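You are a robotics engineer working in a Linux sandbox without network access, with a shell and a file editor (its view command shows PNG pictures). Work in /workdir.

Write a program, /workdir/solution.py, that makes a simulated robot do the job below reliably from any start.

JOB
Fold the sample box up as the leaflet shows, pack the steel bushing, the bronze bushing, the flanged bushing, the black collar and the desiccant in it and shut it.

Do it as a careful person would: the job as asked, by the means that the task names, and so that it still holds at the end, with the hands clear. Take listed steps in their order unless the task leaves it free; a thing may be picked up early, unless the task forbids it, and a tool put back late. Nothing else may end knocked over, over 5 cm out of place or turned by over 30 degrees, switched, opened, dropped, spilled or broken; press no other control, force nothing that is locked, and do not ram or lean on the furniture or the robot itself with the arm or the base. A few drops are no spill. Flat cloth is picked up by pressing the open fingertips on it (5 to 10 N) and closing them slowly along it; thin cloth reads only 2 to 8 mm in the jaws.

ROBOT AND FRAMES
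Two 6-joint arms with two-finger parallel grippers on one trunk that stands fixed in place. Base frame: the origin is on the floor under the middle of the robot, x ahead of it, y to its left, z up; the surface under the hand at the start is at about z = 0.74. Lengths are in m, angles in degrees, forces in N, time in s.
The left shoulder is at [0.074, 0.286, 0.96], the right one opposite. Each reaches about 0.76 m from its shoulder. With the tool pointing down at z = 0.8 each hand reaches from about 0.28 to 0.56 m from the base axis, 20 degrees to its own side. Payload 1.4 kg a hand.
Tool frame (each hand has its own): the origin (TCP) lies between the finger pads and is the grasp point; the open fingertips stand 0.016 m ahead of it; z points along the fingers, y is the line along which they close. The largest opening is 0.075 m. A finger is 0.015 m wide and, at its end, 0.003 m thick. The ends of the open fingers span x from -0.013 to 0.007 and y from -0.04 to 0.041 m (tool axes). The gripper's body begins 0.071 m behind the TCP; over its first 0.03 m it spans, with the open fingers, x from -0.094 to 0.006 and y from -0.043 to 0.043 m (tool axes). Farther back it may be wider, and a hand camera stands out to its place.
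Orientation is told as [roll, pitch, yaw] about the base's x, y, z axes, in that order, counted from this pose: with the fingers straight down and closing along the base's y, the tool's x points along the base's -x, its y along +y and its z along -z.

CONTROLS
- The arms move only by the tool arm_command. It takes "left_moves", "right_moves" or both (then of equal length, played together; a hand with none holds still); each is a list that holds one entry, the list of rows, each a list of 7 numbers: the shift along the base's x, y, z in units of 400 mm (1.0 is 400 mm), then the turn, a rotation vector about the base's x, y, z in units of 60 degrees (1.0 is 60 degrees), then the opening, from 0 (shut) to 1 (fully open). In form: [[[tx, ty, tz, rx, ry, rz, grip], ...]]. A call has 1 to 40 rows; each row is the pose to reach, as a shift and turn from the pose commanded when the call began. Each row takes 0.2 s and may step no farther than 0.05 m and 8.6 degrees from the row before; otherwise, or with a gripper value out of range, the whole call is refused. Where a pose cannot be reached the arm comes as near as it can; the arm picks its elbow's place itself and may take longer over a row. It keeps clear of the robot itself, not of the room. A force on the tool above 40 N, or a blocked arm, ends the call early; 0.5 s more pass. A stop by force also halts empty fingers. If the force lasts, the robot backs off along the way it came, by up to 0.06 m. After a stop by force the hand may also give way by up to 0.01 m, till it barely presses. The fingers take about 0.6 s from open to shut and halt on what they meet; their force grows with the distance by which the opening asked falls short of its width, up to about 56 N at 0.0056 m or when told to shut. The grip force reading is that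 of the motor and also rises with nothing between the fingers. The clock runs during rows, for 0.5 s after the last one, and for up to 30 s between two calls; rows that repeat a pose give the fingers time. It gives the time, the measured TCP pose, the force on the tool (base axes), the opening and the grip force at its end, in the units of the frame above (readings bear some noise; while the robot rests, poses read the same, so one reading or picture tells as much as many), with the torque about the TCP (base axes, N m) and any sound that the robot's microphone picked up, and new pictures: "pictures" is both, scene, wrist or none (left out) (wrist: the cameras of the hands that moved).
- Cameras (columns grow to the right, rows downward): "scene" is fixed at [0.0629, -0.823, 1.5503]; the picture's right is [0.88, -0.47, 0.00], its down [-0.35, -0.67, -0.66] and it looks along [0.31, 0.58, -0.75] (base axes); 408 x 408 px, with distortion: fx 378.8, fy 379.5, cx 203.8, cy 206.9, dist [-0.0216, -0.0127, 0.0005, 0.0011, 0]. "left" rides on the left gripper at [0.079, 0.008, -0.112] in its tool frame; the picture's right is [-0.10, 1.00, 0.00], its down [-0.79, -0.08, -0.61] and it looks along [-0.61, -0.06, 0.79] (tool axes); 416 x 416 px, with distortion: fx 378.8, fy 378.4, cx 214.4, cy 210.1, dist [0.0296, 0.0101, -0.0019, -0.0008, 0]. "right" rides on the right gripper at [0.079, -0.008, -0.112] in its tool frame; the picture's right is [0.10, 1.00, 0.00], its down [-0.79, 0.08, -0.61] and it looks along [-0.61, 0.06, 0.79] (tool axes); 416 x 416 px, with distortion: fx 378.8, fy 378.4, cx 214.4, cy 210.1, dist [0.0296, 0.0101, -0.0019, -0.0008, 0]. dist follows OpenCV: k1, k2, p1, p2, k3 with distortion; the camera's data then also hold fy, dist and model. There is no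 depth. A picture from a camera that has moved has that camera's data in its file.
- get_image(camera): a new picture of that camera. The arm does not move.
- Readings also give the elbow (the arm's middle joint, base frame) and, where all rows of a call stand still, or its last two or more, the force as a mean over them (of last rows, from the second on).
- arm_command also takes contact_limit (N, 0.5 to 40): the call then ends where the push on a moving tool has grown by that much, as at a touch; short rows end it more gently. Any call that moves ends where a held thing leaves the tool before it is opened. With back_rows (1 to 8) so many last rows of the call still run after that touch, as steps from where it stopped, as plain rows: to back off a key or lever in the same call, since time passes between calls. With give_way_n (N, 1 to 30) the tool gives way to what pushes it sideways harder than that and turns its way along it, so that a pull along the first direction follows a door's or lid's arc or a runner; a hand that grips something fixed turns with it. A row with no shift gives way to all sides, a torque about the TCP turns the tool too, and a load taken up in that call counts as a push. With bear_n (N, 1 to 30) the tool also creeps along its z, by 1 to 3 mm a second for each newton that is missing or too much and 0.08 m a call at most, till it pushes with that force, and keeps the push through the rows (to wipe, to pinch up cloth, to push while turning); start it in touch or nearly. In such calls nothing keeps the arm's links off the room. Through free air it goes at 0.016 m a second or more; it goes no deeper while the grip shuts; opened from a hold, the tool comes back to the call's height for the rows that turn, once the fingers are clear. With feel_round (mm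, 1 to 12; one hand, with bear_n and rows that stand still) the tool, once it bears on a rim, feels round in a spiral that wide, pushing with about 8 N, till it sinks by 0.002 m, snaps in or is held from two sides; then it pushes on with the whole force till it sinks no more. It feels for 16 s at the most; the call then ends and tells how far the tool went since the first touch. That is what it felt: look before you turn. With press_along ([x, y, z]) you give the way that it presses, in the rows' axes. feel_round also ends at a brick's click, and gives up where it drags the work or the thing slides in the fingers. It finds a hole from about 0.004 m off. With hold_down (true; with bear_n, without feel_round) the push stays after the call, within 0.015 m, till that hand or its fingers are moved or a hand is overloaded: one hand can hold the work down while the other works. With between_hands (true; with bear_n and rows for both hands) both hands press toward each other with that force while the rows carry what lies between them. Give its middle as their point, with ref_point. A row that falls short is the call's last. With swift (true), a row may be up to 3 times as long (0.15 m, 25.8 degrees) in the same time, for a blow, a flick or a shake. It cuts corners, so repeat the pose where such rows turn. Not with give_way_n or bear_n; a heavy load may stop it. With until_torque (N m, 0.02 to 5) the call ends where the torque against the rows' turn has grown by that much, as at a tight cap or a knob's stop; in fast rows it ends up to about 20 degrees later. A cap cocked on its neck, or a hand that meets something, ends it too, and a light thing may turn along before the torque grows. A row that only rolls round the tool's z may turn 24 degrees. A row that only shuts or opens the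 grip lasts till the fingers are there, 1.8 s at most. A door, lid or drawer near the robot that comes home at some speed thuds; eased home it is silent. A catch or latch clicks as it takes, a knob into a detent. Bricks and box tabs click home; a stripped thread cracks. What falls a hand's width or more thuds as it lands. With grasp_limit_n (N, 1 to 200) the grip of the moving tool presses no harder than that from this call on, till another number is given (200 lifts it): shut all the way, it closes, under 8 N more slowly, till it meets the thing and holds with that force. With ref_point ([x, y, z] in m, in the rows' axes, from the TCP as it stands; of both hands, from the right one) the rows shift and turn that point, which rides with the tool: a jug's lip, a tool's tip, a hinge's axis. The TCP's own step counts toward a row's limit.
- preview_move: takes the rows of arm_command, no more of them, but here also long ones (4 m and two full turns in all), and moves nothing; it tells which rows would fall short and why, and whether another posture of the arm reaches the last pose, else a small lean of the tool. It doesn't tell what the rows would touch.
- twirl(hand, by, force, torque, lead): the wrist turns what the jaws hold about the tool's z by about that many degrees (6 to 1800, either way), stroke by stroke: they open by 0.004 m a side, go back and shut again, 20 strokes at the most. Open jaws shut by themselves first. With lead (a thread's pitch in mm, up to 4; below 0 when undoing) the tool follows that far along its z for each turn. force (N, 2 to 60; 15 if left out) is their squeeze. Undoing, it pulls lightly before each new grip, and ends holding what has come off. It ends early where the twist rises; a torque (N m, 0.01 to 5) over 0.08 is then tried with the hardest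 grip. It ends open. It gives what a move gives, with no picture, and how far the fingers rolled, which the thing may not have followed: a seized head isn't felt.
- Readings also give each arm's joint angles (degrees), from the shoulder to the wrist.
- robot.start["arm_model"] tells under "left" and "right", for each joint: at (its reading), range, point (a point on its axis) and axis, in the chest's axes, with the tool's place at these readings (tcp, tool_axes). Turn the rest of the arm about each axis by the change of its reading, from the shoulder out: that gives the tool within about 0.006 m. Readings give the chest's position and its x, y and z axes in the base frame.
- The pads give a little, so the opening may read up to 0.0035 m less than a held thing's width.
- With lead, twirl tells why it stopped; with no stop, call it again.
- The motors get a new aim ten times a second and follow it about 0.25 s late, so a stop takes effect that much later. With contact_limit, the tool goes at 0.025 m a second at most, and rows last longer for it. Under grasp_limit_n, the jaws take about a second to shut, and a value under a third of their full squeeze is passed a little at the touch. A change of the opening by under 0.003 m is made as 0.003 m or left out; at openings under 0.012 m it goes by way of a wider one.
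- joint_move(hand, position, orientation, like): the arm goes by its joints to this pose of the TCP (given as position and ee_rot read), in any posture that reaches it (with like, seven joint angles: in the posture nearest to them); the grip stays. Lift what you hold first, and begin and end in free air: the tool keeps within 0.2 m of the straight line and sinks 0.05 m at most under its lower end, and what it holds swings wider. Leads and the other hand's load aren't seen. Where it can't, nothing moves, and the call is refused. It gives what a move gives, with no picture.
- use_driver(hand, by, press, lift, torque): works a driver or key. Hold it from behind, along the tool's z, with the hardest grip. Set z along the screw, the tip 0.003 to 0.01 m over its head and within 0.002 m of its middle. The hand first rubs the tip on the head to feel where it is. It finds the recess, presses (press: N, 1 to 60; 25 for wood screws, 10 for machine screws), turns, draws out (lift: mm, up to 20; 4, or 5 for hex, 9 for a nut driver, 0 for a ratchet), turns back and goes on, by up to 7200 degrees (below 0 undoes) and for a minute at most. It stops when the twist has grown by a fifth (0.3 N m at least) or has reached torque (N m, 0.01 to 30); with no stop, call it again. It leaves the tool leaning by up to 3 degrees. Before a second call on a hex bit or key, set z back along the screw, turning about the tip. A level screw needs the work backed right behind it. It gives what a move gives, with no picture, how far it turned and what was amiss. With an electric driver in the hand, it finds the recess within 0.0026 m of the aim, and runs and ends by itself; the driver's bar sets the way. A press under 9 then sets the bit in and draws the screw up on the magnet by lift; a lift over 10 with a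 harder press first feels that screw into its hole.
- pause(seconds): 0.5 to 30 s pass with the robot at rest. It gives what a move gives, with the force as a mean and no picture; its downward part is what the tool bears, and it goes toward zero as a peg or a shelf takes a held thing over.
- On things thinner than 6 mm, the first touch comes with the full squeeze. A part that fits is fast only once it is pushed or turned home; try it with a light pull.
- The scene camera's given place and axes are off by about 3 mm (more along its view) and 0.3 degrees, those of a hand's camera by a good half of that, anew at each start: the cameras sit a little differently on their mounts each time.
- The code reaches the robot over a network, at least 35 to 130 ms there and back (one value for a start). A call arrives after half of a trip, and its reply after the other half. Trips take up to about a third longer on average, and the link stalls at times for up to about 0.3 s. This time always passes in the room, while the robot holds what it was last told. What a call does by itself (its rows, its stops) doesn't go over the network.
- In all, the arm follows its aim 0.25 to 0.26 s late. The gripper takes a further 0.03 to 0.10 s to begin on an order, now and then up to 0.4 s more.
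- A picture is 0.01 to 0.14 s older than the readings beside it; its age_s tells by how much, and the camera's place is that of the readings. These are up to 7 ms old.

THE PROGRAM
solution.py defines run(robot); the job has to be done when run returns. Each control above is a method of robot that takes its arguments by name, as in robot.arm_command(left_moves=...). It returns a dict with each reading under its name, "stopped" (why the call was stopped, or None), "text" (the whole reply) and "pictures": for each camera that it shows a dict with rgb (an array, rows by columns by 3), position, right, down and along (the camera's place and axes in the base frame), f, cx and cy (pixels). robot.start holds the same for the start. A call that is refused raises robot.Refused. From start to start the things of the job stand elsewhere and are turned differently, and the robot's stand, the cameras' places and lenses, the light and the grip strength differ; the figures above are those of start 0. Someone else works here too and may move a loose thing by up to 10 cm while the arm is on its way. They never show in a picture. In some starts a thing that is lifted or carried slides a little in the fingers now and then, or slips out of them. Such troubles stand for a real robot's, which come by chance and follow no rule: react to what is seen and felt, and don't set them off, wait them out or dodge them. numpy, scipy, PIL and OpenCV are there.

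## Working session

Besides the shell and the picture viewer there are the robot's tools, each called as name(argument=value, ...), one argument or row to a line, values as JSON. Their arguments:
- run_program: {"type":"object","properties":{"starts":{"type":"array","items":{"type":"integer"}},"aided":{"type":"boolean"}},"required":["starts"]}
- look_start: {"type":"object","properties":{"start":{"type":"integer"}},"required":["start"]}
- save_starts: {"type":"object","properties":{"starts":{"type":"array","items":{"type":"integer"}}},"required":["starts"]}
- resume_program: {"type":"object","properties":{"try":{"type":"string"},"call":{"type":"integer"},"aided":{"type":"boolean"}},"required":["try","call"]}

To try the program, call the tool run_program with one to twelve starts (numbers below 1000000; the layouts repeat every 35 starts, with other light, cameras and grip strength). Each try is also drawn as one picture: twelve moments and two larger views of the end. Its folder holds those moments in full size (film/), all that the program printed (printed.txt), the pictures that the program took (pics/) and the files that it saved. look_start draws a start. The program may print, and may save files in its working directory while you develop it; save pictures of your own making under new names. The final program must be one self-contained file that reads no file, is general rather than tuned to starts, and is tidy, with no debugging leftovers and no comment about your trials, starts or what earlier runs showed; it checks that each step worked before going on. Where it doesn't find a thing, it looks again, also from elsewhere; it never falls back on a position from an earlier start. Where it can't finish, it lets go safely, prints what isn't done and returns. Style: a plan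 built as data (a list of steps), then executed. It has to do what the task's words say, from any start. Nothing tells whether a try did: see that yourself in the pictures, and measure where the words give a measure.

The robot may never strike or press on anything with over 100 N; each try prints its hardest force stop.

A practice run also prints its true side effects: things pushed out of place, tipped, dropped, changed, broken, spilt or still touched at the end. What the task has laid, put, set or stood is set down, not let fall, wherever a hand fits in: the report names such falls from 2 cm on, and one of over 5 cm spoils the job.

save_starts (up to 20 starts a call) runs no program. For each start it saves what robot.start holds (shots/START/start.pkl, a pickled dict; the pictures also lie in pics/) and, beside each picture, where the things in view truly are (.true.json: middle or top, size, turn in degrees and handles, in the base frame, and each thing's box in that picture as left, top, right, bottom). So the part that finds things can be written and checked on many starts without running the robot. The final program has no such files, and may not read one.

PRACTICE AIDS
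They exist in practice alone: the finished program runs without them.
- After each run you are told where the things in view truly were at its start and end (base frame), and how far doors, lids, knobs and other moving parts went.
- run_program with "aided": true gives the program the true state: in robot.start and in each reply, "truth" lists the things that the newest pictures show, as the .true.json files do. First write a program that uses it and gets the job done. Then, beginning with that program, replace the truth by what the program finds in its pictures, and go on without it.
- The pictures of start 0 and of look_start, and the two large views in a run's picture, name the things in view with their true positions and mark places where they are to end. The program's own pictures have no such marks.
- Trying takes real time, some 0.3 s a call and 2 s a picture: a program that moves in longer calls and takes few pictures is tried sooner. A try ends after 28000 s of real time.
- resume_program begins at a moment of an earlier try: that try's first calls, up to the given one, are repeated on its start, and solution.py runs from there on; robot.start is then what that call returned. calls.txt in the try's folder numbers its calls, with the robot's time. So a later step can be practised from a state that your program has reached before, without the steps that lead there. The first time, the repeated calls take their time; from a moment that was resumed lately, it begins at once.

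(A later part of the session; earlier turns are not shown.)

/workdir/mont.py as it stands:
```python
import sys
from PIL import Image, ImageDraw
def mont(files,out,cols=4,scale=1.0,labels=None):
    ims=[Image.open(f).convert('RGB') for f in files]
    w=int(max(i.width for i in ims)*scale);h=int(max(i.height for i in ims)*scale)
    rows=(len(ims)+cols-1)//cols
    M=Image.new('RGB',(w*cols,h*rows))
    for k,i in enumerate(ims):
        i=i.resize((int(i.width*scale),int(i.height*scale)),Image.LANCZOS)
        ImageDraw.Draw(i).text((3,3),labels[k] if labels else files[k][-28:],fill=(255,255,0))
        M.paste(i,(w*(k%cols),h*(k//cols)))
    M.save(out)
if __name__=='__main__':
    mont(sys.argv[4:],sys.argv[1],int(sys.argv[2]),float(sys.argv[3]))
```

```bash
cd /workdir && cat p6_shut.py p7_pack.py dev.py; cat lg.sh tr.sh
```

```text
# ---------------------------------------------------------------- the front wall and its lock

class Straddle:
    """Poses of the left hand across the front wall, by its outer fingertip's y and z (mm); a roll below zero leans it outward."""

    def __init__(self, job, x):
        self.box, self.x = job.box, x
        self.pitch = job.left.choose((25, 30, 35, 40), self.extremes)[0]

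    def extremes(self, pitch):
        self.pitch = pitch
        return [self((83, 24), 0, 9), self((84, 36), 0, 36), self((120, 70), 0, 30)]

    def __call__(self, outer, roll, width, force=(0, 0), **more):
        middle = np.array(outer) - width / 2 * np.array([cos(roll), sin(roll)])
        pitch = np.interp(roll, [-50, 0], [12, self.pitch])
        R = self.box.R @ turn(X, roll) @ turn(Y, -pitch) @ DOWN
        w = dict(p=self.box.at(self.x, *middle), R=R, grip=width, ramp=True, push=self.box.R @ [0, *force], at=0)
        return drawn_back(w, 5.5 * sin(pitch), **more)


def hold_base(job):
    """The right hand bears on the base, leaning away from the front wall."""
    hand, box = job.right, job.box
    on = lambda: dict(p=box.at(-18, -55, CARD + 2), R=box.R @ turn(X, 30) @ DOWN, grip=0)
    job.arrive(hand, lambda: drawn_back(on(), 70))
    hand.move(above(on(), 8), settle=1)
    hand.bear(on(), 18)


def roll_in(job, span):
    """The outer finger pushes the front wall upright; the inner one then folds the inner wall down over the ears."""
    hand, box, start = job.left, job.box, job.box.angle['front']

    def under(front, force=0, off=0):
        p, R = box.on('front', 0, 81.6 + np.interp(front, [30, 88], [38, 36]), -off, front=front)
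        return span(box.local(p)[1:], -55, 72, force * (R[:, 2] @ box.R)[1:])

    hand.travel(drawn_back(under(start, 0, 6), 50), height=100, settle=1)
    hand.move(under(start, 0, 6), settle=1)
    job.expect(3, 2, {'front': (89, 30, 90), 'top': (88, 0, 90), 'inner': (91, 70, 110)})
    hand.persist(*[under(a, 4 * (a - start) / (89 - start)) for a in np.linspace(start, 88, 9)])
    for outer, roll, width, force, squeeze in (
            ((84.5, 37), -55, 42, (-4, 0), 15), ((84.5, 36), -25, 38, (-2, -1.2), 15), ((84, 36), 0, 36, (-0.5, -2.5), 15),
            ((83.5, 26), 0, 32, (0, -6), 15), ((83, 24), 0, 0, (0, -6), 15), ((83, 24), 0, 0, (0, -6), 40)):
        hand.persist(span(outer, roll, max(width, 9), force, rows=8, grip=width), dict(rows=5), grasp_limit_n=squeeze)
    if not 6 < hand.arm.width < 14:
        raise Trouble('the inner wall does not fold down')


def on_wall_top(box, x, z):
    return dict(p=box.at(x, 77, z), R=box.R @ turn(X, 10) @ turn(Z, 90) @ DOWN, grip=0)


def lock_front(job):
    """Rolls the inner wall in, then presses on the wall's top while the left jaws work the tabs into their slots."""
    left, right, box = job.left, job.right, job.box
    place_box(job, 'far', WALLED_Y)
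    hold_base(job)
    job.heard = ''
    roll_in(job, Straddle(job, -55))
    right.persist(dict(push=NONE, rows=2))
    right.travel(on_wall_top(box, 76, 70), height=85, settle=1)
    left.persist(dict(rows=3), grasp_limit_n=8)
    right.move(on_wall_top(box, 76, 55), settle=1)
    right.bear(on_wall_top(box, 76, 51), 18)
    for press in (18, 20, 24, 28, 28):
        clicked = 'click' in job.heard
        right.persist(dict(push=-press * Z, rows=4), dict(rows=3))
        for width in (13, 0, 13):
            left.persist(dict(grip=width, push=NONE, rows=8), grasp_limit_n=12 if clicked else 30)
        if clicked and press > 26:
            break
    right.persist(dict(push=NONE, rows=3), on_wall_top(box, 76, 80), dict(p=box.at(40, -80, 110)))
    left.jaws(40)
    left.persist(drawn_back(left.here(), 60))
    job.alone(right)
    if 'click' in job.heard:
        job.expect(3, 2, {f'{side} {name}': (89, 86, 91) for side in ('near', 'far') for name in ('side', 'front ear')})
    job.look(right, 3)
    if box.angle['front'] < 80:
        raise Trouble('the inner wall does not lock')


# ---------------------------------------------------------------- the lid

def pin_base(job):
    """The left hand bears on the base, reaching in over the front wall."""
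    hand, p = job.left, job.box.at(-25, -10, CARD + 2)
    for tilt in (20, 26, 32, 38):
        for swing in (0, -15, 15, -30):
            w = above(dict(p=p, R=facing(hand.arm.bearing(p) + swing, tilt), grip=0), 5 * sin(tilt))
            if hand.arm.reach([above(w, 70), w]) == 2 and job.room(w, 0) > 8:
                hand.travel(above(w, 8), height=75, settle=1)
                return hand.bear(w, 18)
    raise Trouble('the left hand does not reach into the box')


def raise_back(job):
    """Creases the back wall by the far wing, while the box is empty and can be held down from inside."""
    hand, left, box = job.right, job.left, job.box

    def held(back, pitch, force=0, wing=88):
        p = box.on('far wing', 104, -171, back=back, lid=0, far_wing=wing)[0]
        R = box.R @ turn(X, 35 - back) @ turn(Y, -pitch) @ turn(Z, 90) @ DOWN
        return dict(p=p, R=R, push=force * box.frames(back=back, lid=0)['lid'][0][:, 2], at=0)

    for _ in range(3):
        if box.angle['back'] > 28:
            return
        place_box(job, 'far', WALLED_Y)
        start = max(0, box.angle['back'])
        arc = lambda pitch: [held(a, pitch, min(2, a / 8)) for a in np.arange(start, 89, 4)]
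        pitch, n = hand.choose((0, 10, 20, -10), lambda pitch: [drawn_back(held(start, pitch), 50)] + arc(pitch))
        job.arrive(hand, lambda: drawn_back(held(start, pitch), 45, grip=30))
        pin_base(job)
        hand.move(held(start, pitch), settle=1)
        job.expect(3, 1.5, {'back': (38, 0, 55), 'lid': (1, -5, 8), 'top': (85, 78, 90), 'inner': (95, 90, 102)})
        hand.pinch(50, 1, 7, 'far wing')
        way = arc(pitch)[:max(1, n - 1)]
        hand.persist(*way)
        hand.wait(10)
        hand.persist(*way[:12:-1], held(46, pitch))
        hand.jaws(30)
        hand.move(drawn_back(held(46, pitch), 45))
        home = unit((left.arm.points[0] - left.here()['p']) * [1, 1, 0])
        left.persist(dict(push=NONE, rows=2), dict(p=left.here()['p'] + 0.06 * Z + 0.03 * home),
                     dict(p=left.here()['p'] + 0.07 * Z + 0.17 * home))
        job.look(job.alone(hand))
    raise Trouble('the back wall does not stay up')


def on_lid(box, back, lid, s, off, roll, force=0, **more):
    """The right hand's shut tip at the lid's outside, s mm from its hinge."""
    p, R = box.on('lid', -20, -128.8 - s, -off, back=back, lid=lid)
    return dict(p=p, R=box.R @ turn(X, roll) @ DOWN, push=force * R[:, 2], at=0, grip=0, **more)


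def close_lid(job):
    """The right hand pushes the lid over. The left holds the front wall, and its inner finger guides the flap in."""
    left, right, box = job.left, job.right, job.box
    if box.angle['lid'] > 80:
        return
    job.look(job.alone(right))
    back, lid, span = box.angle['back'], box.angle['lid'], Straddle(job, -30)
    horn = lambda roll, width=12: span((73 + width * cos(roll), 43 + width * sin(roll)), roll, width, ramp=False)
    right.travel(on_lid(box, back, lid, 175, 35, 10), height=120)
    right.move(on_lid(box, back, lid, 150, 35, 22, rough=True), on_lid(box, back, lid, 120, 22, 30, rough=True))
    left.travel(above(span((92, 35), -32, 32), 35), height=85, settle=1)
    left.move(span((92, 35), -32, 32), settle=1)
    left.move(dict(horn(-32), rows=4), settle=1)
    left.pinch(6, 7, 22, 'front wall')
    job.expect(8, 4, {'lid': (91, 20, 93), 'back': (90, 45, 91), 'flap': (89, 83, 95)})
    right.persist(*[on_lid(box, max(b, back), a, 110, 2, 34, force, rows=4, rough=True) for b, a, force in
                    ((50, 4, 0.5), (65, 8, 1), (80, 10, 1.5), (88, 20, 2), (89, 35, 2)) if b + a > back + lid + 5])
    right.persist(on_lid(box, 89, 50, 105, 2, 31, 2, rows=4), on_lid(box, 89, 62, 105, 2, 28, 2, rows=4))
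    left.persist(dict(horn(-17), grip=0, rows=6))
    right.persist(*[on_lid(box, 89, a, 100, 2, 25, 2.5, rows=4) for a in (68, 74, 80, 84)])
    seated = box.local(right.arm.pose()[0])[2] < 72
    left.jaws(20)
    left.persist(drawn_back(left.here(), 45), span((135, 90), -35, 20))
    if seated:
        right.persist(on_lid(box, 90, 90, 105, 2, 15, 3, rows=4), on_lid(box, 90, 90, 105, 2, 15, 7, rows=4))
        right.wait(8)
    right.persist(dict(push=NONE, rows=3), on_lid(box, 85, 80 if seated else 20, 105, 50, 15, rows=8))
    job.look(job.alone(right), 3)
    if box.angle['lid'] < 85:
        raise Trouble('the lid does not stay shut')


def press_home(job):
    """Presses the front wall's top level again, since raising the back wall lifts it a little."""
    hand, box = job.alone(job.right), job.box
    job.arrive(hand, lambda: on_wall_top(box, 0, 75))
    hand.move(on_wall_top(box, 0, 56), settle=1)
    hand.bear(on_wall_top(box, 0, 51), 22)
    hand.wait(2)
    hand.persist(dict(push=NONE, rows=3), on_wall_top(box, 0, 90))
    job.expect(2, 1, {'lid': (91, 20, 93), 'front': (89, 45, 91)})
    job.look(hand)
    if min(box.angle['lid'], box.angle['front']) < 83:
        raise Trouble('the box has come open')


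# ---------------------------------------------------------------- packing

def grasp(job, hand, name, xy, tilt, spare, floor=0, headings=None):
    """The best way for a hand, tilted so far, to stand round a part at xy with spare mm in the jaws; None if there is none."""
    part, best = PARTS[name], (3, None)
    ahead = 4 if tilt < 45 else -2
    for heading in headings or hand.arm.bearing(xy) + np.array([0, 15, -15, 30, -30, 50, -50, 70, -70, 90, -90]):
        z = floor + 6 + (part.diameter - part.waist) / 4 + 5.5 * sin(tilt) + ahead * cos(tilt)
        w = drawn_back(dict(p=np.array([*xy, TABLE + z * MM]), R=facing(heading, tilt), push=NONE), -ahead)
        if hand.arm.reach([above(w, 66 if floor else 36), w]) == 2:
            room = min(10, job.room(w, part.diameter + spare, name))
            best = max(best, (room, w), key=lambda entry: entry[0])
            if room == 10:
                break
    return best[1]


def in_the_way(job, xy):
    """Whether a part there would meet the box's front or the left hand at work on it."""
    return FAR_X - 0.13 < xy[0] < FAR_X + 0.14 and xy[1] < WALLED_Y + (0.22 if xy[0] < FAR_X + 0.02 else 0.19)


def free_spots(job, name, spots):
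    """Those of the spots that leave room round a part, the roomiest first."""
    room = lambda xy: min([np.linalg.norm(xy - other) for n, other in job.parts.items() if n != name] + [0.12])
    return sorted((xy for xy in np.array(spots) if room(xy) > 0.07), key=lambda xy: -room(xy))


def plan_carry(job, name, goals, hands, floor=0):
    """A hand, how it takes the part, and how it sets it down at the first of the goals that it can; or None."""
    headings = [job.box.yaw + swing for swing in (0, 15, -15)] if floor else None
    for tilt in (0, 10, 20) if floor else (0, 10, 20, 30, 38, 44, 47, 50):
        for hand in hands:
            pick = grasp(job, hand, name, job.parts[name], tilt, 24)
            for goal in goals if pick else []:
                place = grasp(job, hand, name, goal, tilt, 9 if floor else 20, floor, headings)
                if place:
                    return hand, pick, place, goal
    return None


def carry(job, name, hand, pick, place, goal, floor=0):
    """Takes a part to the goal. Gives whether it is seen to stand there; else its place is known anew or not at all."""
    part, xy, height = PARTS[name], job.parts[name], 72 if floor else 42
    job.alone(hand).travel(above(pick, 32, grip=part.diameter + 24), height=42, settle=1)
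    seen = job.spot_parts([job.view(hand.name)], [name]).get(name)
    if seen is None or np.linalg.norm(seen - xy) > 0.015:
        del job.parts[name]
        return False
    pick = dict(pick, p=pick['p'] + [*(seen - xy), 0])
    hand.move(above(pick, 20), dict(pick, rows=3), settle=1)
    del job.parts[name]
    try:
        hand.pinch(40, part.waist - 5, part.waist + 4, name)
        hand.travel(above(place, height - (place['p'][2] - TABLE) / MM), height, settle=1)
        hand.move(above(place, 8), settle=1)
    except Trouble:
        if hand.arm.width > part.waist - 5 and np.linalg.norm(hand.arm.pose()[0] - pick['p']) > 0.01:
            hand.travel(pick, height)
        hand.jaws(part.diameter + 8)
        hand.move(above(hand.here(), 50, rough=True))
        return False
    hand.persist(dict(place, push=-1.5 * Z, at=0, rows=3))
    hand.jaws(part.waist + (9 if floor else 20))
    hand.persist(above(place, 62 if floor else 40, rough=True, rows=4))
    seen = job.spot_parts([job.view(hand.name)], [name], TABLE + floor * MM).get(name)
    if seen is not None:
        job.parts[name] = seen
    return seen is not None and np.linalg.norm(seen - goal) < 0.02


def clear_the_way(job):
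    """Finds the parts, and sets aside those that stand where the box's front is to be worked on."""
    spots = [(x, y) for y in np.arange(0.04, 0.3, 0.04) for x in np.arange(0.32, 0.55, 0.04)]
    job.survey()
    for name in PARTS:
        for _ in range(3):
            if name in job.parts and in_the_way(job, job.parts[name]):
                plan = plan_carry(job, name, free_spots(job, name, spots), [job.left])
                if plan and not carry(job, name, *plan):
                    job.survey()


def look_inside(job):
    """Notes which parts stand in the box."""
    hand, box = job.alone(job.right), job.box
    poses = list(job.viewpoints(hand, box.at(0, 0, 20), 0.25))
    inside = job.spot_parts([job.view_from(hand, w) for w in poses[:3]], list(PARTS), TABLE + CARD * MM)
    job.parts = {**{name: xy for name, xy in job.parts.items() if name not in job.packed}, **inside}
    job.packed = list(inside)


def pack(job, name):
    """The right hand puts the part in its place; a part beyond its reach is first set down nearer."""
    relay = [(x, y) for x in np.arange(0.36, 0.47, 0.025) for y in np.arange(-0.06, 0.07, 0.025) if np.hypot(x - 0.06, y + 0.3) < 0.47]
    for _ in range(7):
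        if name not in job.parts:
            look_inside(job)
        if name in job.packed:
            return
        if name not in job.parts:
            job.survey()
        if name not in job.parts:
            raise Trouble(f'the {name} is not to be seen')
        slots = [job.box.at(*part.slot, 0)[:2] for part in (PARTS[name], *PARTS.values())]
        slots = [xy for xy in slots if all(np.linalg.norm(xy - job.parts[n]) > 0.046 for n in job.packed)]
        plan = plan_carry(job, name, slots, [job.right], CARD)
        if plan:
            if carry(job, name, *plan, CARD):
                return job.packed.append(name)
            job.parts.pop(name, None)
            continue
        plan = plan_carry(job, name, free_spots(job, name, relay), [job.left, job.right])
        if not plan:
            raise Trouble(f'the {name} is out of reach')
        carry(job, name, *plan)
    raise Trouble(f'the {name} does not get into the box')


def check_contents(job):
    look_inside(job)
    for name in PARTS:
        if name not in job.packed:
            pack(job, name)


def clear_hands(job):
    job.park(job.left)
    job.park(job.right)


# ---------------------------------------------------------------- the plan

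PLAN = [
    ('find the blank', find_blank),
    ('calibrate the right hand', calibrate, 'right'),
    ('square the blank', place_box, 'far', FLAT_Y),
    ('calibrate the left hand', calibrate, 'left'),
    ('find the parts', clear_the_way),
    *[(f'fold up the {side} side', fold_up, f'{side} side', FLAT_Y) for side in ('far', 'near')],
    *[(f'fold in the {side} {end} ear', fold_ear, side, end) for side in ('near', 'far') for end in ('back', 'front')],
    ('crease the inner wall', fold_up, 'inner', FLAT_Y),
    ('raise the front wall', fold_up, 'front', FLAT_Y),
    ('roll in and lock the inner wall', lock_front),
    *[(f'fold up the {name}', fold_up, name, WALLED_Y) for name in ('near wing', 'flap', 'far wing')],
    ('raise the back wall', raise_back),
    *[(f'pack the {name}', pack, name) for name in PARTS],
    ('check the contents', check_contents),
    ('shut the lid', close_lid),
    ('press the front wall home', press_home),
    ('take the hands clear', clear_hands),
]


def attempt(job, step, arguments, tries=3):
    """Does a step; after a trouble it lets go, looks at the box and begins the step anew. Gives the last trouble, if it fails."""
    trouble = None
    for _ in range(tries):
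        try:
            if trouble and step not in (find_blank, calibrate):
                job.expect(8, 3)
                job.look(job.right, 3)
            return step(job, *arguments)
        except (Trouble, job.robot.Refused) as error:
            trouble = error
            job.let_go()
    return trouble


def run(robot):
    job = Job(robot)
    for number, (_, step, *arguments) in enumerate(PLAN):
        trouble = attempt(job, step, arguments)
        if trouble:
            print(f'Stopped: {trouble}. Not done: ' + '; '.join(entry[0] for entry in PLAN[number:]) + '.')
            return


# ================================================================ DEV ONLY
import pickle, time, traceback, os
np.set_printoptions(precision=1,suppress=True,linewidth=200)
TN={'right side':'near side','left side':'far side','right front ear':'near front ear','left front ear':'far front ear','right back ear':'near back ear','left back ear':'far back ear','front wall':'front','wall top':'top','inner wall':'inner','back wall':'back','lid':'lid','right lid wing':'near wing','left lid wing':'far wing','lid flap':'flap'}
SHORT={'near side':'ns','far side':'fs','near front ear':'nfe','far front ear':'ffe','near back ear':'nbe','far back ear':'fbe','front':'fr','top':'top','inner':'in','back':'bk','lid':'lid','near wing':'nw','far wing':'fw','flap':'fl'}
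TRUE=Box(); TRUE.tilt=0; TRUE.parts={}; TRUE.seen=[]; TRUE.time=0; LOG=[]; SEEN=[]; T0=time.process_time()
def log(*a):
    with open('log.txt','a') as f: print('%4d'%TRUE.time,*a,file=f)
def truth_into(box,things):
    d={x['name']:x for x in things or []}; box.seen=[]
    box.parts.update({n:(np.array(d[n]['centre']),d[n].get('tilt')) for n in PARTS if n in d})
    for k,v in TN.items():
        if 'sample box '+k in d: box.angle[v]=d['sample box '+k]['now']; box.seen.append(v)
    if 'sample box' not in d: return
    box.tilt=d['sample box']['tilt']; A=[[0,0]];B=[d['sample box']['centre'][:2]]
    for k,v in {'back wall':[0,-.0816],'front wall':[0,.0816],'right side':[-.0965,0],'left side':[.0965,0]}.items():
        if 'sample box '+k in d: A.append(v);B.append(d['sample box '+k]['pivot'][:2])
    A=np.array(A)@[1,1j];B=np.array(B)@[1,1j]
    r=np.sum((B-B.mean())*np.conj(A-A.mean())) if len(A)>2 else np.exp(1j*np.radians(d['sample box']['yaw']-180))
    r/=abs(r); t=B.mean()-r*A.mean(); box.origin=np.array([t.real,t.imag,TABLE]); box.yaw=np.degrees(np.angle(r))
def state(box,names=None):
    return '|%.0f %.0f %.1f %d| '%(*box.origin[:2]*1000,box.yaw,getattr(box,'tilt',0))+' '.join('%s=%.0f'%(SHORT[k],box.angle[k]) for k in (names or HINGES) if names or abs(box.angle[k])>1.5)
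class Spy:
    def __init__(s,robot): s.r,s.start,s.Refused,s.n=robot,robot.start,robot.Refused,0
    def __getattr__(s,name):
        def call(**k):
            s.n+=1; r=getattr(s.r,name)(**k); TRUE.time=r.get('time_s',TRUE.time); truth_into(TRUE,r.get('truth'))
            if r.get('heard'): log('  heard',r['heard'])
            cut=r.get('stopped') or next((r[x] for x in r if 'reach' in x),None)
            if cut: log('  cut',[f.name for f in traceback.extract_stack()[-6:-3]],str(cut)[:150])
            if name=='arm_command':
                h='left' if 'left_moves' in k else 'right'; job=s.job; b=TRUE if 'truth' in r else job.box
                with open('trace.txt','a') as f: print(s.n,'%.0f'%TRUE.time,h[0],'/'.join('%s:%d'%(x.name,x.lineno) for x in [y for y in traceback.extract_stack()[-7:-2] if y.name not in('move','persist','send','attempt','f','run','fold_up')][-2:]),job.box.local(np.array(r[h+'_position'])).round().astype(int),'w%.1f g%.0f'%(r[h+'_grip_width']*1000,r[h+'_grasp_force']),np.round(r[h+'_contact_force']).astype(int),state(b),file=f)
            return r
        return call
_digest,_spot,_attempt,_view,_choose=Job.digest,Job.spot_parts,attempt,Job.view,Hand.choose
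def dev_view(job,name):
    pic=job.robot.get_image(camera=name)['pictures'][name]; v=View(name,pic,job.arms)
    v.record=(name,dict(pic,rgb=cv2.imencode('.png',pic['rgb'])[1]),{h:(a.q.copy(),a.side.copy(),a.width) for h,a in job.arms.items()}); return v
def dev_digest(job,views):
    x,cov,doubts=job.sight.get(),job.sight.cov.copy(),dict(job.doubts); got=[]; up=job.sight.update
    job.sight.update=lambda *a:got.append(up(*a)) or got[0]
    ok=_digest(job,views); del job.sight.update; b=job.box
    SEEN.append(dict(t=TRUE.time,x=x,cov=cov,doubts=doubts,views=[v.record for v in views],after=job.sight.get(),true=(TRUE.origin,TRUE.yaw,dict(TRUE.angle),list(TRUE.seen))))
    names=[n for n in HINGES if n in doubts or (n in TRUE.seen and abs(b.angle[n]-TRUE.angle[n])>3)] if len(views)>1 else []
    log('  see#%d'%(len(SEEN)-1),views[0].name[0]+str(len(views)),'mis%.2f'%got[0],'' if ok else 'REJECT','d%d,%d,%.1f'%(*((b.origin-TRUE.origin)[:2]*1000).round(),b.yaw-TRUE.yaw) if TRUE.seen else state(b,['lid']),
        *(['at %d,%d,%d'%(*TRUE.origin[:2]*1000,TRUE.yaw)] if names else []),*['%s=%.0f~%.0f/%.0f%s'%(SHORT[n],b.angle[n],job.sight.spread(n),TRUE.angle[n],'' if n in TRUE.seen else '?') for n in names])
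    return ok
def dev_spot(job,views,names,floor=TABLE):
    f=_spot(job,views,names,floor)
    SEEN.append(dict(t=TRUE.time,x=job.sight.get(),views=[v.record for v in views[-3:]],names=names,floor=floor,parts=dict(TRUE.parts)))
    log('  parts#%d'%(len(SEEN)-1),views[0].name[0]+str(len(views)),*['%s:%s'%(n[:5],'%d,%d'%tuple((f[n]-(TRUE.parts[n][0][:2] if n in TRUE.parts else 0))*1000) if n in f else '-') for n in names]); return f
def dev_choose(hand,options,poses):
    o,n=_choose(hand,options,poses); m=len(poses(o))
    if n<m: log('  reach',o,n,m)
    return o,n
Job.view,Job.digest,Job.spot_parts,Hand.choose=dev_view,dev_digest,dev_spot,dev_choose
_take=Job.take; JOINT=[]
def dev_take(job,reply):
    r=_take(job,reply)
    JOINT.append((job.robot.n,[f.name for f in traceback.extract_stack()[-5:-1]],{h:dict(aim=a.aim.copy(),q=a.q.copy(),wanted=getattr(a,'wanted',a.q).copy(),side=a.side.copy(),push=a.push.copy(),tip=job.box.local(a.pose()[0]),goal=job.box.local(a.goal[0]) if a.goal else None,offset=a.offset.copy()) for h,a in job.arms.items()})); return r
Job.take=dev_take
def dump(job): return dict(arms={h:dict(a.__dict__) for h,a in job.arms.items()},box=dict(job.box.__dict__),errors=job.sight.errors,cov=job.sight.cov,true=dict(TRUE.__dict__),job={k:getattr(job,k) for k in('parts','doubts','heard','table_from','packed')})
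def run(robot):
    first=0; robot=Spy(robot)
    if RESUME:
        folder,first=RESUME; robot.start=pickle.load(open(folder+'/start.pkl','rb')); S=pickle.load(open(f'{folder}/state{first}.pkl','rb'))
    pickle.dump(robot.start,open('start.pkl','wb')); truth_into(TRUE,robot.start.get('truth')); job=robot.job=Job(robot)
    if RESUME:
        for h,a in job.arms.items(): a.__dict__.update(S['arms'][h])
        job.box.__dict__.update(S['box']); job.sight.errors,job.sight.cov=S['errors'],S['cov']; job.__dict__.update(S['job']); TRUE.__dict__.update(S['true']); robot.n=S['n']
    def logged(step):
        def f(job,*a):
            try: return step(job,*a)
            except (Trouble,robot.Refused) as e: log('  TROUBLE',str(e)[:200]); print('%d:'%number,str(e)[:90]); raise
        return f
    try:
        for number,(title,step,*arguments) in list(enumerate(PLAN))[first:LAST+1]:
            job.take(robot.pause(seconds=0.5)); pickle.dump(dict(dump(job),n=robot.n),open(f'state{number}.pkl','wb')); log(number,title,'call',robot.n)
            g=globals(); wrapped=logged(step); keep=g[step.__name__]
            if step.__name__ in('find_blank','calibrate'): g[step.__name__]=wrapped
            trouble=_attempt(job,wrapped,arguments,TRIES); g[step.__name__]=keep
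            if trouble: print('FAILED',number,title); break
        else:
            job.take(robot.pause(seconds=0.5)); pickle.dump(dict(dump(job),n=robot.n),open(f'state{number+1}.pkl','wb')); log(number+1,'end call',robot.n)
    finally:
        pickle.dump(SEEN,open('seen.pkl','wb')); pickle.dump(JOINT,open('joint.pkl','wb')); print('t%d cpu%d'%(TRUE.time,time.process_time()-T0),state(TRUE if TRUE.seen else job.box))
# sh lg.sh folderprefix : log without routine single views
for d in /workdir/runs/$1*; do echo == $d | sed 's/.*runs.//'; grep -v "see#[0-9]* [rls]1 mis0.0[0-9]  d" $d/log.txt | cut -c1-${2:-130}; done
# sh tr.sh folder from to
awk -v a=$2 -v b=$3 '$1>=a && $1<=b' /workdir/runs/$1*/trace.txt | grep -v "view_from\|park" | cut -c1-${4:-120}
```

```bash
cd /workdir; sh lg.sh 084; ls runs/084*; cat runs/084*/trace.txt | tail -50 | cut -c1-140
```

```text
084_start8
 130 3 far side call 56
 178 4 near side call 84
 214   see#4 r2 mis0.01  d7,-6,-0.0
 231   heard thud, thud
 240   see#6 r1 mis0.95 REJECT |387 -243 -3.6 0| lid=0
 263   TROUBLE the box is not to be seen
calls.txt
film
film.png
joint.pkl
log.txt
pics
printed.txt
seen.pkl
solution.py
start.pkl
state3.pkl
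state4.pkl
trace.txt
w064.png
w066.png
w068.png
w070.png
w072.png
w074.png
w076.png
w078.png
w080.png
w106.png
w108.png
w110.png
w112.png
57 139 r arrive:892/travel:277 [102   2  74] w61.0 g0 [-6  0  1] |373 -238 -8.2 0| 
58 141 r arrive:892/travel:277 [111  -1  33] w61.0 g0 [0 1 1] |373 -238 -8.2 0| 
59 142 r arrive:892/travel:277 [112  -1  34] w61.0 g0 [ 3  1 -2] |373 -238 -8.2 0| 
61 142 r prise:1085/arrive:898 [112  -1  34] w61.0 g0 [4 1 0] |373 -238 -8.2 0| 
62 144 r once:1668/prise:1086 [113  -1  28] w61.0 g0 [0 1 2] |373 -238 -8.2 0| 
63 145 r once:1668/prise:1086 [111  -1  26] w61.0 g0 [-5  0  1] |373 -238 -8.2 0| 
64 147 r prise:1088/bear:252 [112  -1  13] w60.5 g0 [-2  1 26] |373 -238 -8.2 0| 
66 149 r once:1668/prise:1089 [109   2  14] w51.9 g15 [ 5  0 21] |374 -238 -8.2 0| 
68 153 r once:1668/prise:1091 [101   0  17] w51.3 g12 [ 6 -1 17] |374 -238 -8.2 0| fs=15
70 157 r once:1668/prise:1091 [100   1  19] w50.8 g10 [ 6 -1 14] |374 -238 -8.4 0| fs=21
72 161 r once:1668/prise:1091 [97  1 20] w43.3 g0 [ 5 -1 11] |373 -238 -8.1 0| fs=6
74 164 r once:1668/prise:1091 [95  1 21] w43.3 g0 [ 4 -1 10] |372 -238 -8.1 0| fs=6
76 168 r once:1668/prise:1091 [92  1 21] w43.3 g0 [ 4 -1  8] |372 -238 -8.1 0| fs=6
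78 172 r once:1668/prise:1091 [89  1 22] w43.3 g0 [ 5 -1  7] |370 -237 -8.1 0| fs=6
80 175 r once:1668/prise:1094 [125   1  79] w74.6 g0 [-7  0  0] |370 -237 -8.1 0| fs=6
82 178 r view_from:840/travel:277 [ 83 -57 108] w74.6 g0 [5 0 0] |370 -237 -8.1 0| fs=6
85 183 r arrive:892/travel:277 [-29 -46  45] w74.6 g0 [-1  0  2] |370 -237 -8.1 0| fs=6
86 184 r arrive:892/travel:277 [-29 -43  49] w74.6 g0 [ 0  0 -2] |370 -237 -8.1 0| fs=6
88 185 r drag:977/arrive:898 [-28 -43  50] w74.6 g0 [ 2  0 -3] |370 -237 -8.1 0| fs=6
89 186 r place_box:1018/drag:984 [-31 -44  23] w74.6 g0 [0 0 2] |370 -237 -8.1 0| fs=6
90 187 r place_box:1018/drag:984 [-29 -45  25] w74.6 g0 [ 0  0 -3] |370 -237 -8.1 0| fs=6
91 190 r drag:985/bear:252 [-29 -46  18] w74.5 g0 [ 2  1 16] |370 -237 -8.1 0| fs=6
92 195 r place_box:1018/drag:986 [ -6 -42  18] w74.6 g0 [-7 -1 13] |381 -237 -3.7 0| fs=6
93 196 r place_box:1018/drag:987 [  1 -42 109] w74.6 g0 [ 0  0 -2] |381 -237 -3.7 0| fs=6
95 203 r view_from:840/travel:277 [-38 185  99] w74.6 g0 [-2 -5  0] |381 -237 -3.7 0| fs=6
97 212 r view_from:840/travel:277 [ -17 -190  105] w74.6 g0 [ 5 -2 -1] |381 -237 -3.6 0| fs=6
98 215 r view_from:840/travel:277 [ -24 -262  101] w74.6 g0 [ 4 -3  0] |381 -237 -3.6 0| fs=6
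100 220 r arrive:892/travel:277 [-135   -4   31] w62.6 g0 [ 0 -1  2] |381 -237 -3.8 0| fs=6
101 221 r arrive:892/travel:277 [-132    1   34] w62.6 g0 [ 2 -1 -3] |381 -237 -3.8 0| fs=6
103 221 r prise:1085/arrive:898 [-132    1   34] w62.6 g0 [ 1 -1 -3] |381 -237 -3.8 0| fs=6
104 223 r once:1668/prise:1086 [-135   -1   24] w62.6 g0 [ 0 -1  1] |381 -237 -3.8 0| fs=6
105 224 r once:1668/prise:1086 [-132    0   27] w62.6 g0 [-1 -1 -4] |381 -237 -3.8 0| fs=6
106 226 r prise:1088/bear:252 [-166   -2    1] w62.6 g0 [1 0 2] |353 -232 -0.8 21| fs=6
108 228 r once:1668/prise:1089 [-164   -1   -2] w44.7 g0 [-3  0  2] |349 -231 -0.6 21| fs=6
110 232 r once:1668/prise:1091 [-119   12    1] w41.7 g0 [-2  0  1] |560 67 -59.0 0| fs=6
112 234 r once:1668/prise:1094 [-131    3   79] w74.5 g0 [2 0 0] |560 67 -59.0 0| fs=6
114 240 r view_from:840/travel:277 [-145   11  126] w74.5 g0 [ 1  0 -3] |560 67 -59.0 0| fs=6
117 244 r view_from:840/travel:277 [-16  31 197] w74.5 g0 [-6 -1 -2] |560 67 -59.0 0| fs=6
119 248 r view_from:840/travel:277 [ 16  -8 196] w74.5 g0 [-5  0 -1] |560 67 -59.0 0| fs=6
121 252 r view_from:840/travel:277 [   2 -136  198] w74.5 g0 [ 6 -2  2] |560 67 -59.0 0| fs=6
123 255 r view_from:840/travel:277 [   7 -184  196] w74.5 g0 [-6  2 -2] |560 67 -59.0 0| fs=6
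125 259 r view_from:840/travel:277 [-67 163 162] w74.5 g0 [3 2 0] |560 67 -59.0 0| fs=6
127 263 r view_from:840/travel:277 [ 32 114 160] w74.5 g0 [-6 -1 -1] |560 67 -59.0 0| fs=6
129 269 r park:808/travel:277 [ -83 -176  207] w74.5 g0 [ 4 -2  1] |560 67 -59.0 0| fs=6
```

```bash
cd /workdir && python3 mont.py v/m.png 3 1.3 shots/8/pics/000_scene.png shots/8/pics/000_right.png shots/8/pics/000_left.png runs/084_start8/w064.png runs/084_start8/w070.png runs/084_start8/w072.png; ls shots/8/pics; cat shots/8/pics/000_scene.true.json | head -50 | cut -c1-200
```

```text
000_left.json
000_left.png
000_left.true.json
000_right.json
000_right.png
000_right.true.json
000_scene.json
000_scene.png
000_scene.true.json
{"time_s": 0.0, "things": [{"name": "sample box", "centre": [0.463, -0.286, 0.741], "size": [0.193, 0.163, 0.003], "yaw": 158.0, "tilt": 0, "foot_top_z": [0.74, 0.743], "box": [168, 158, 267, 232]}, {
```

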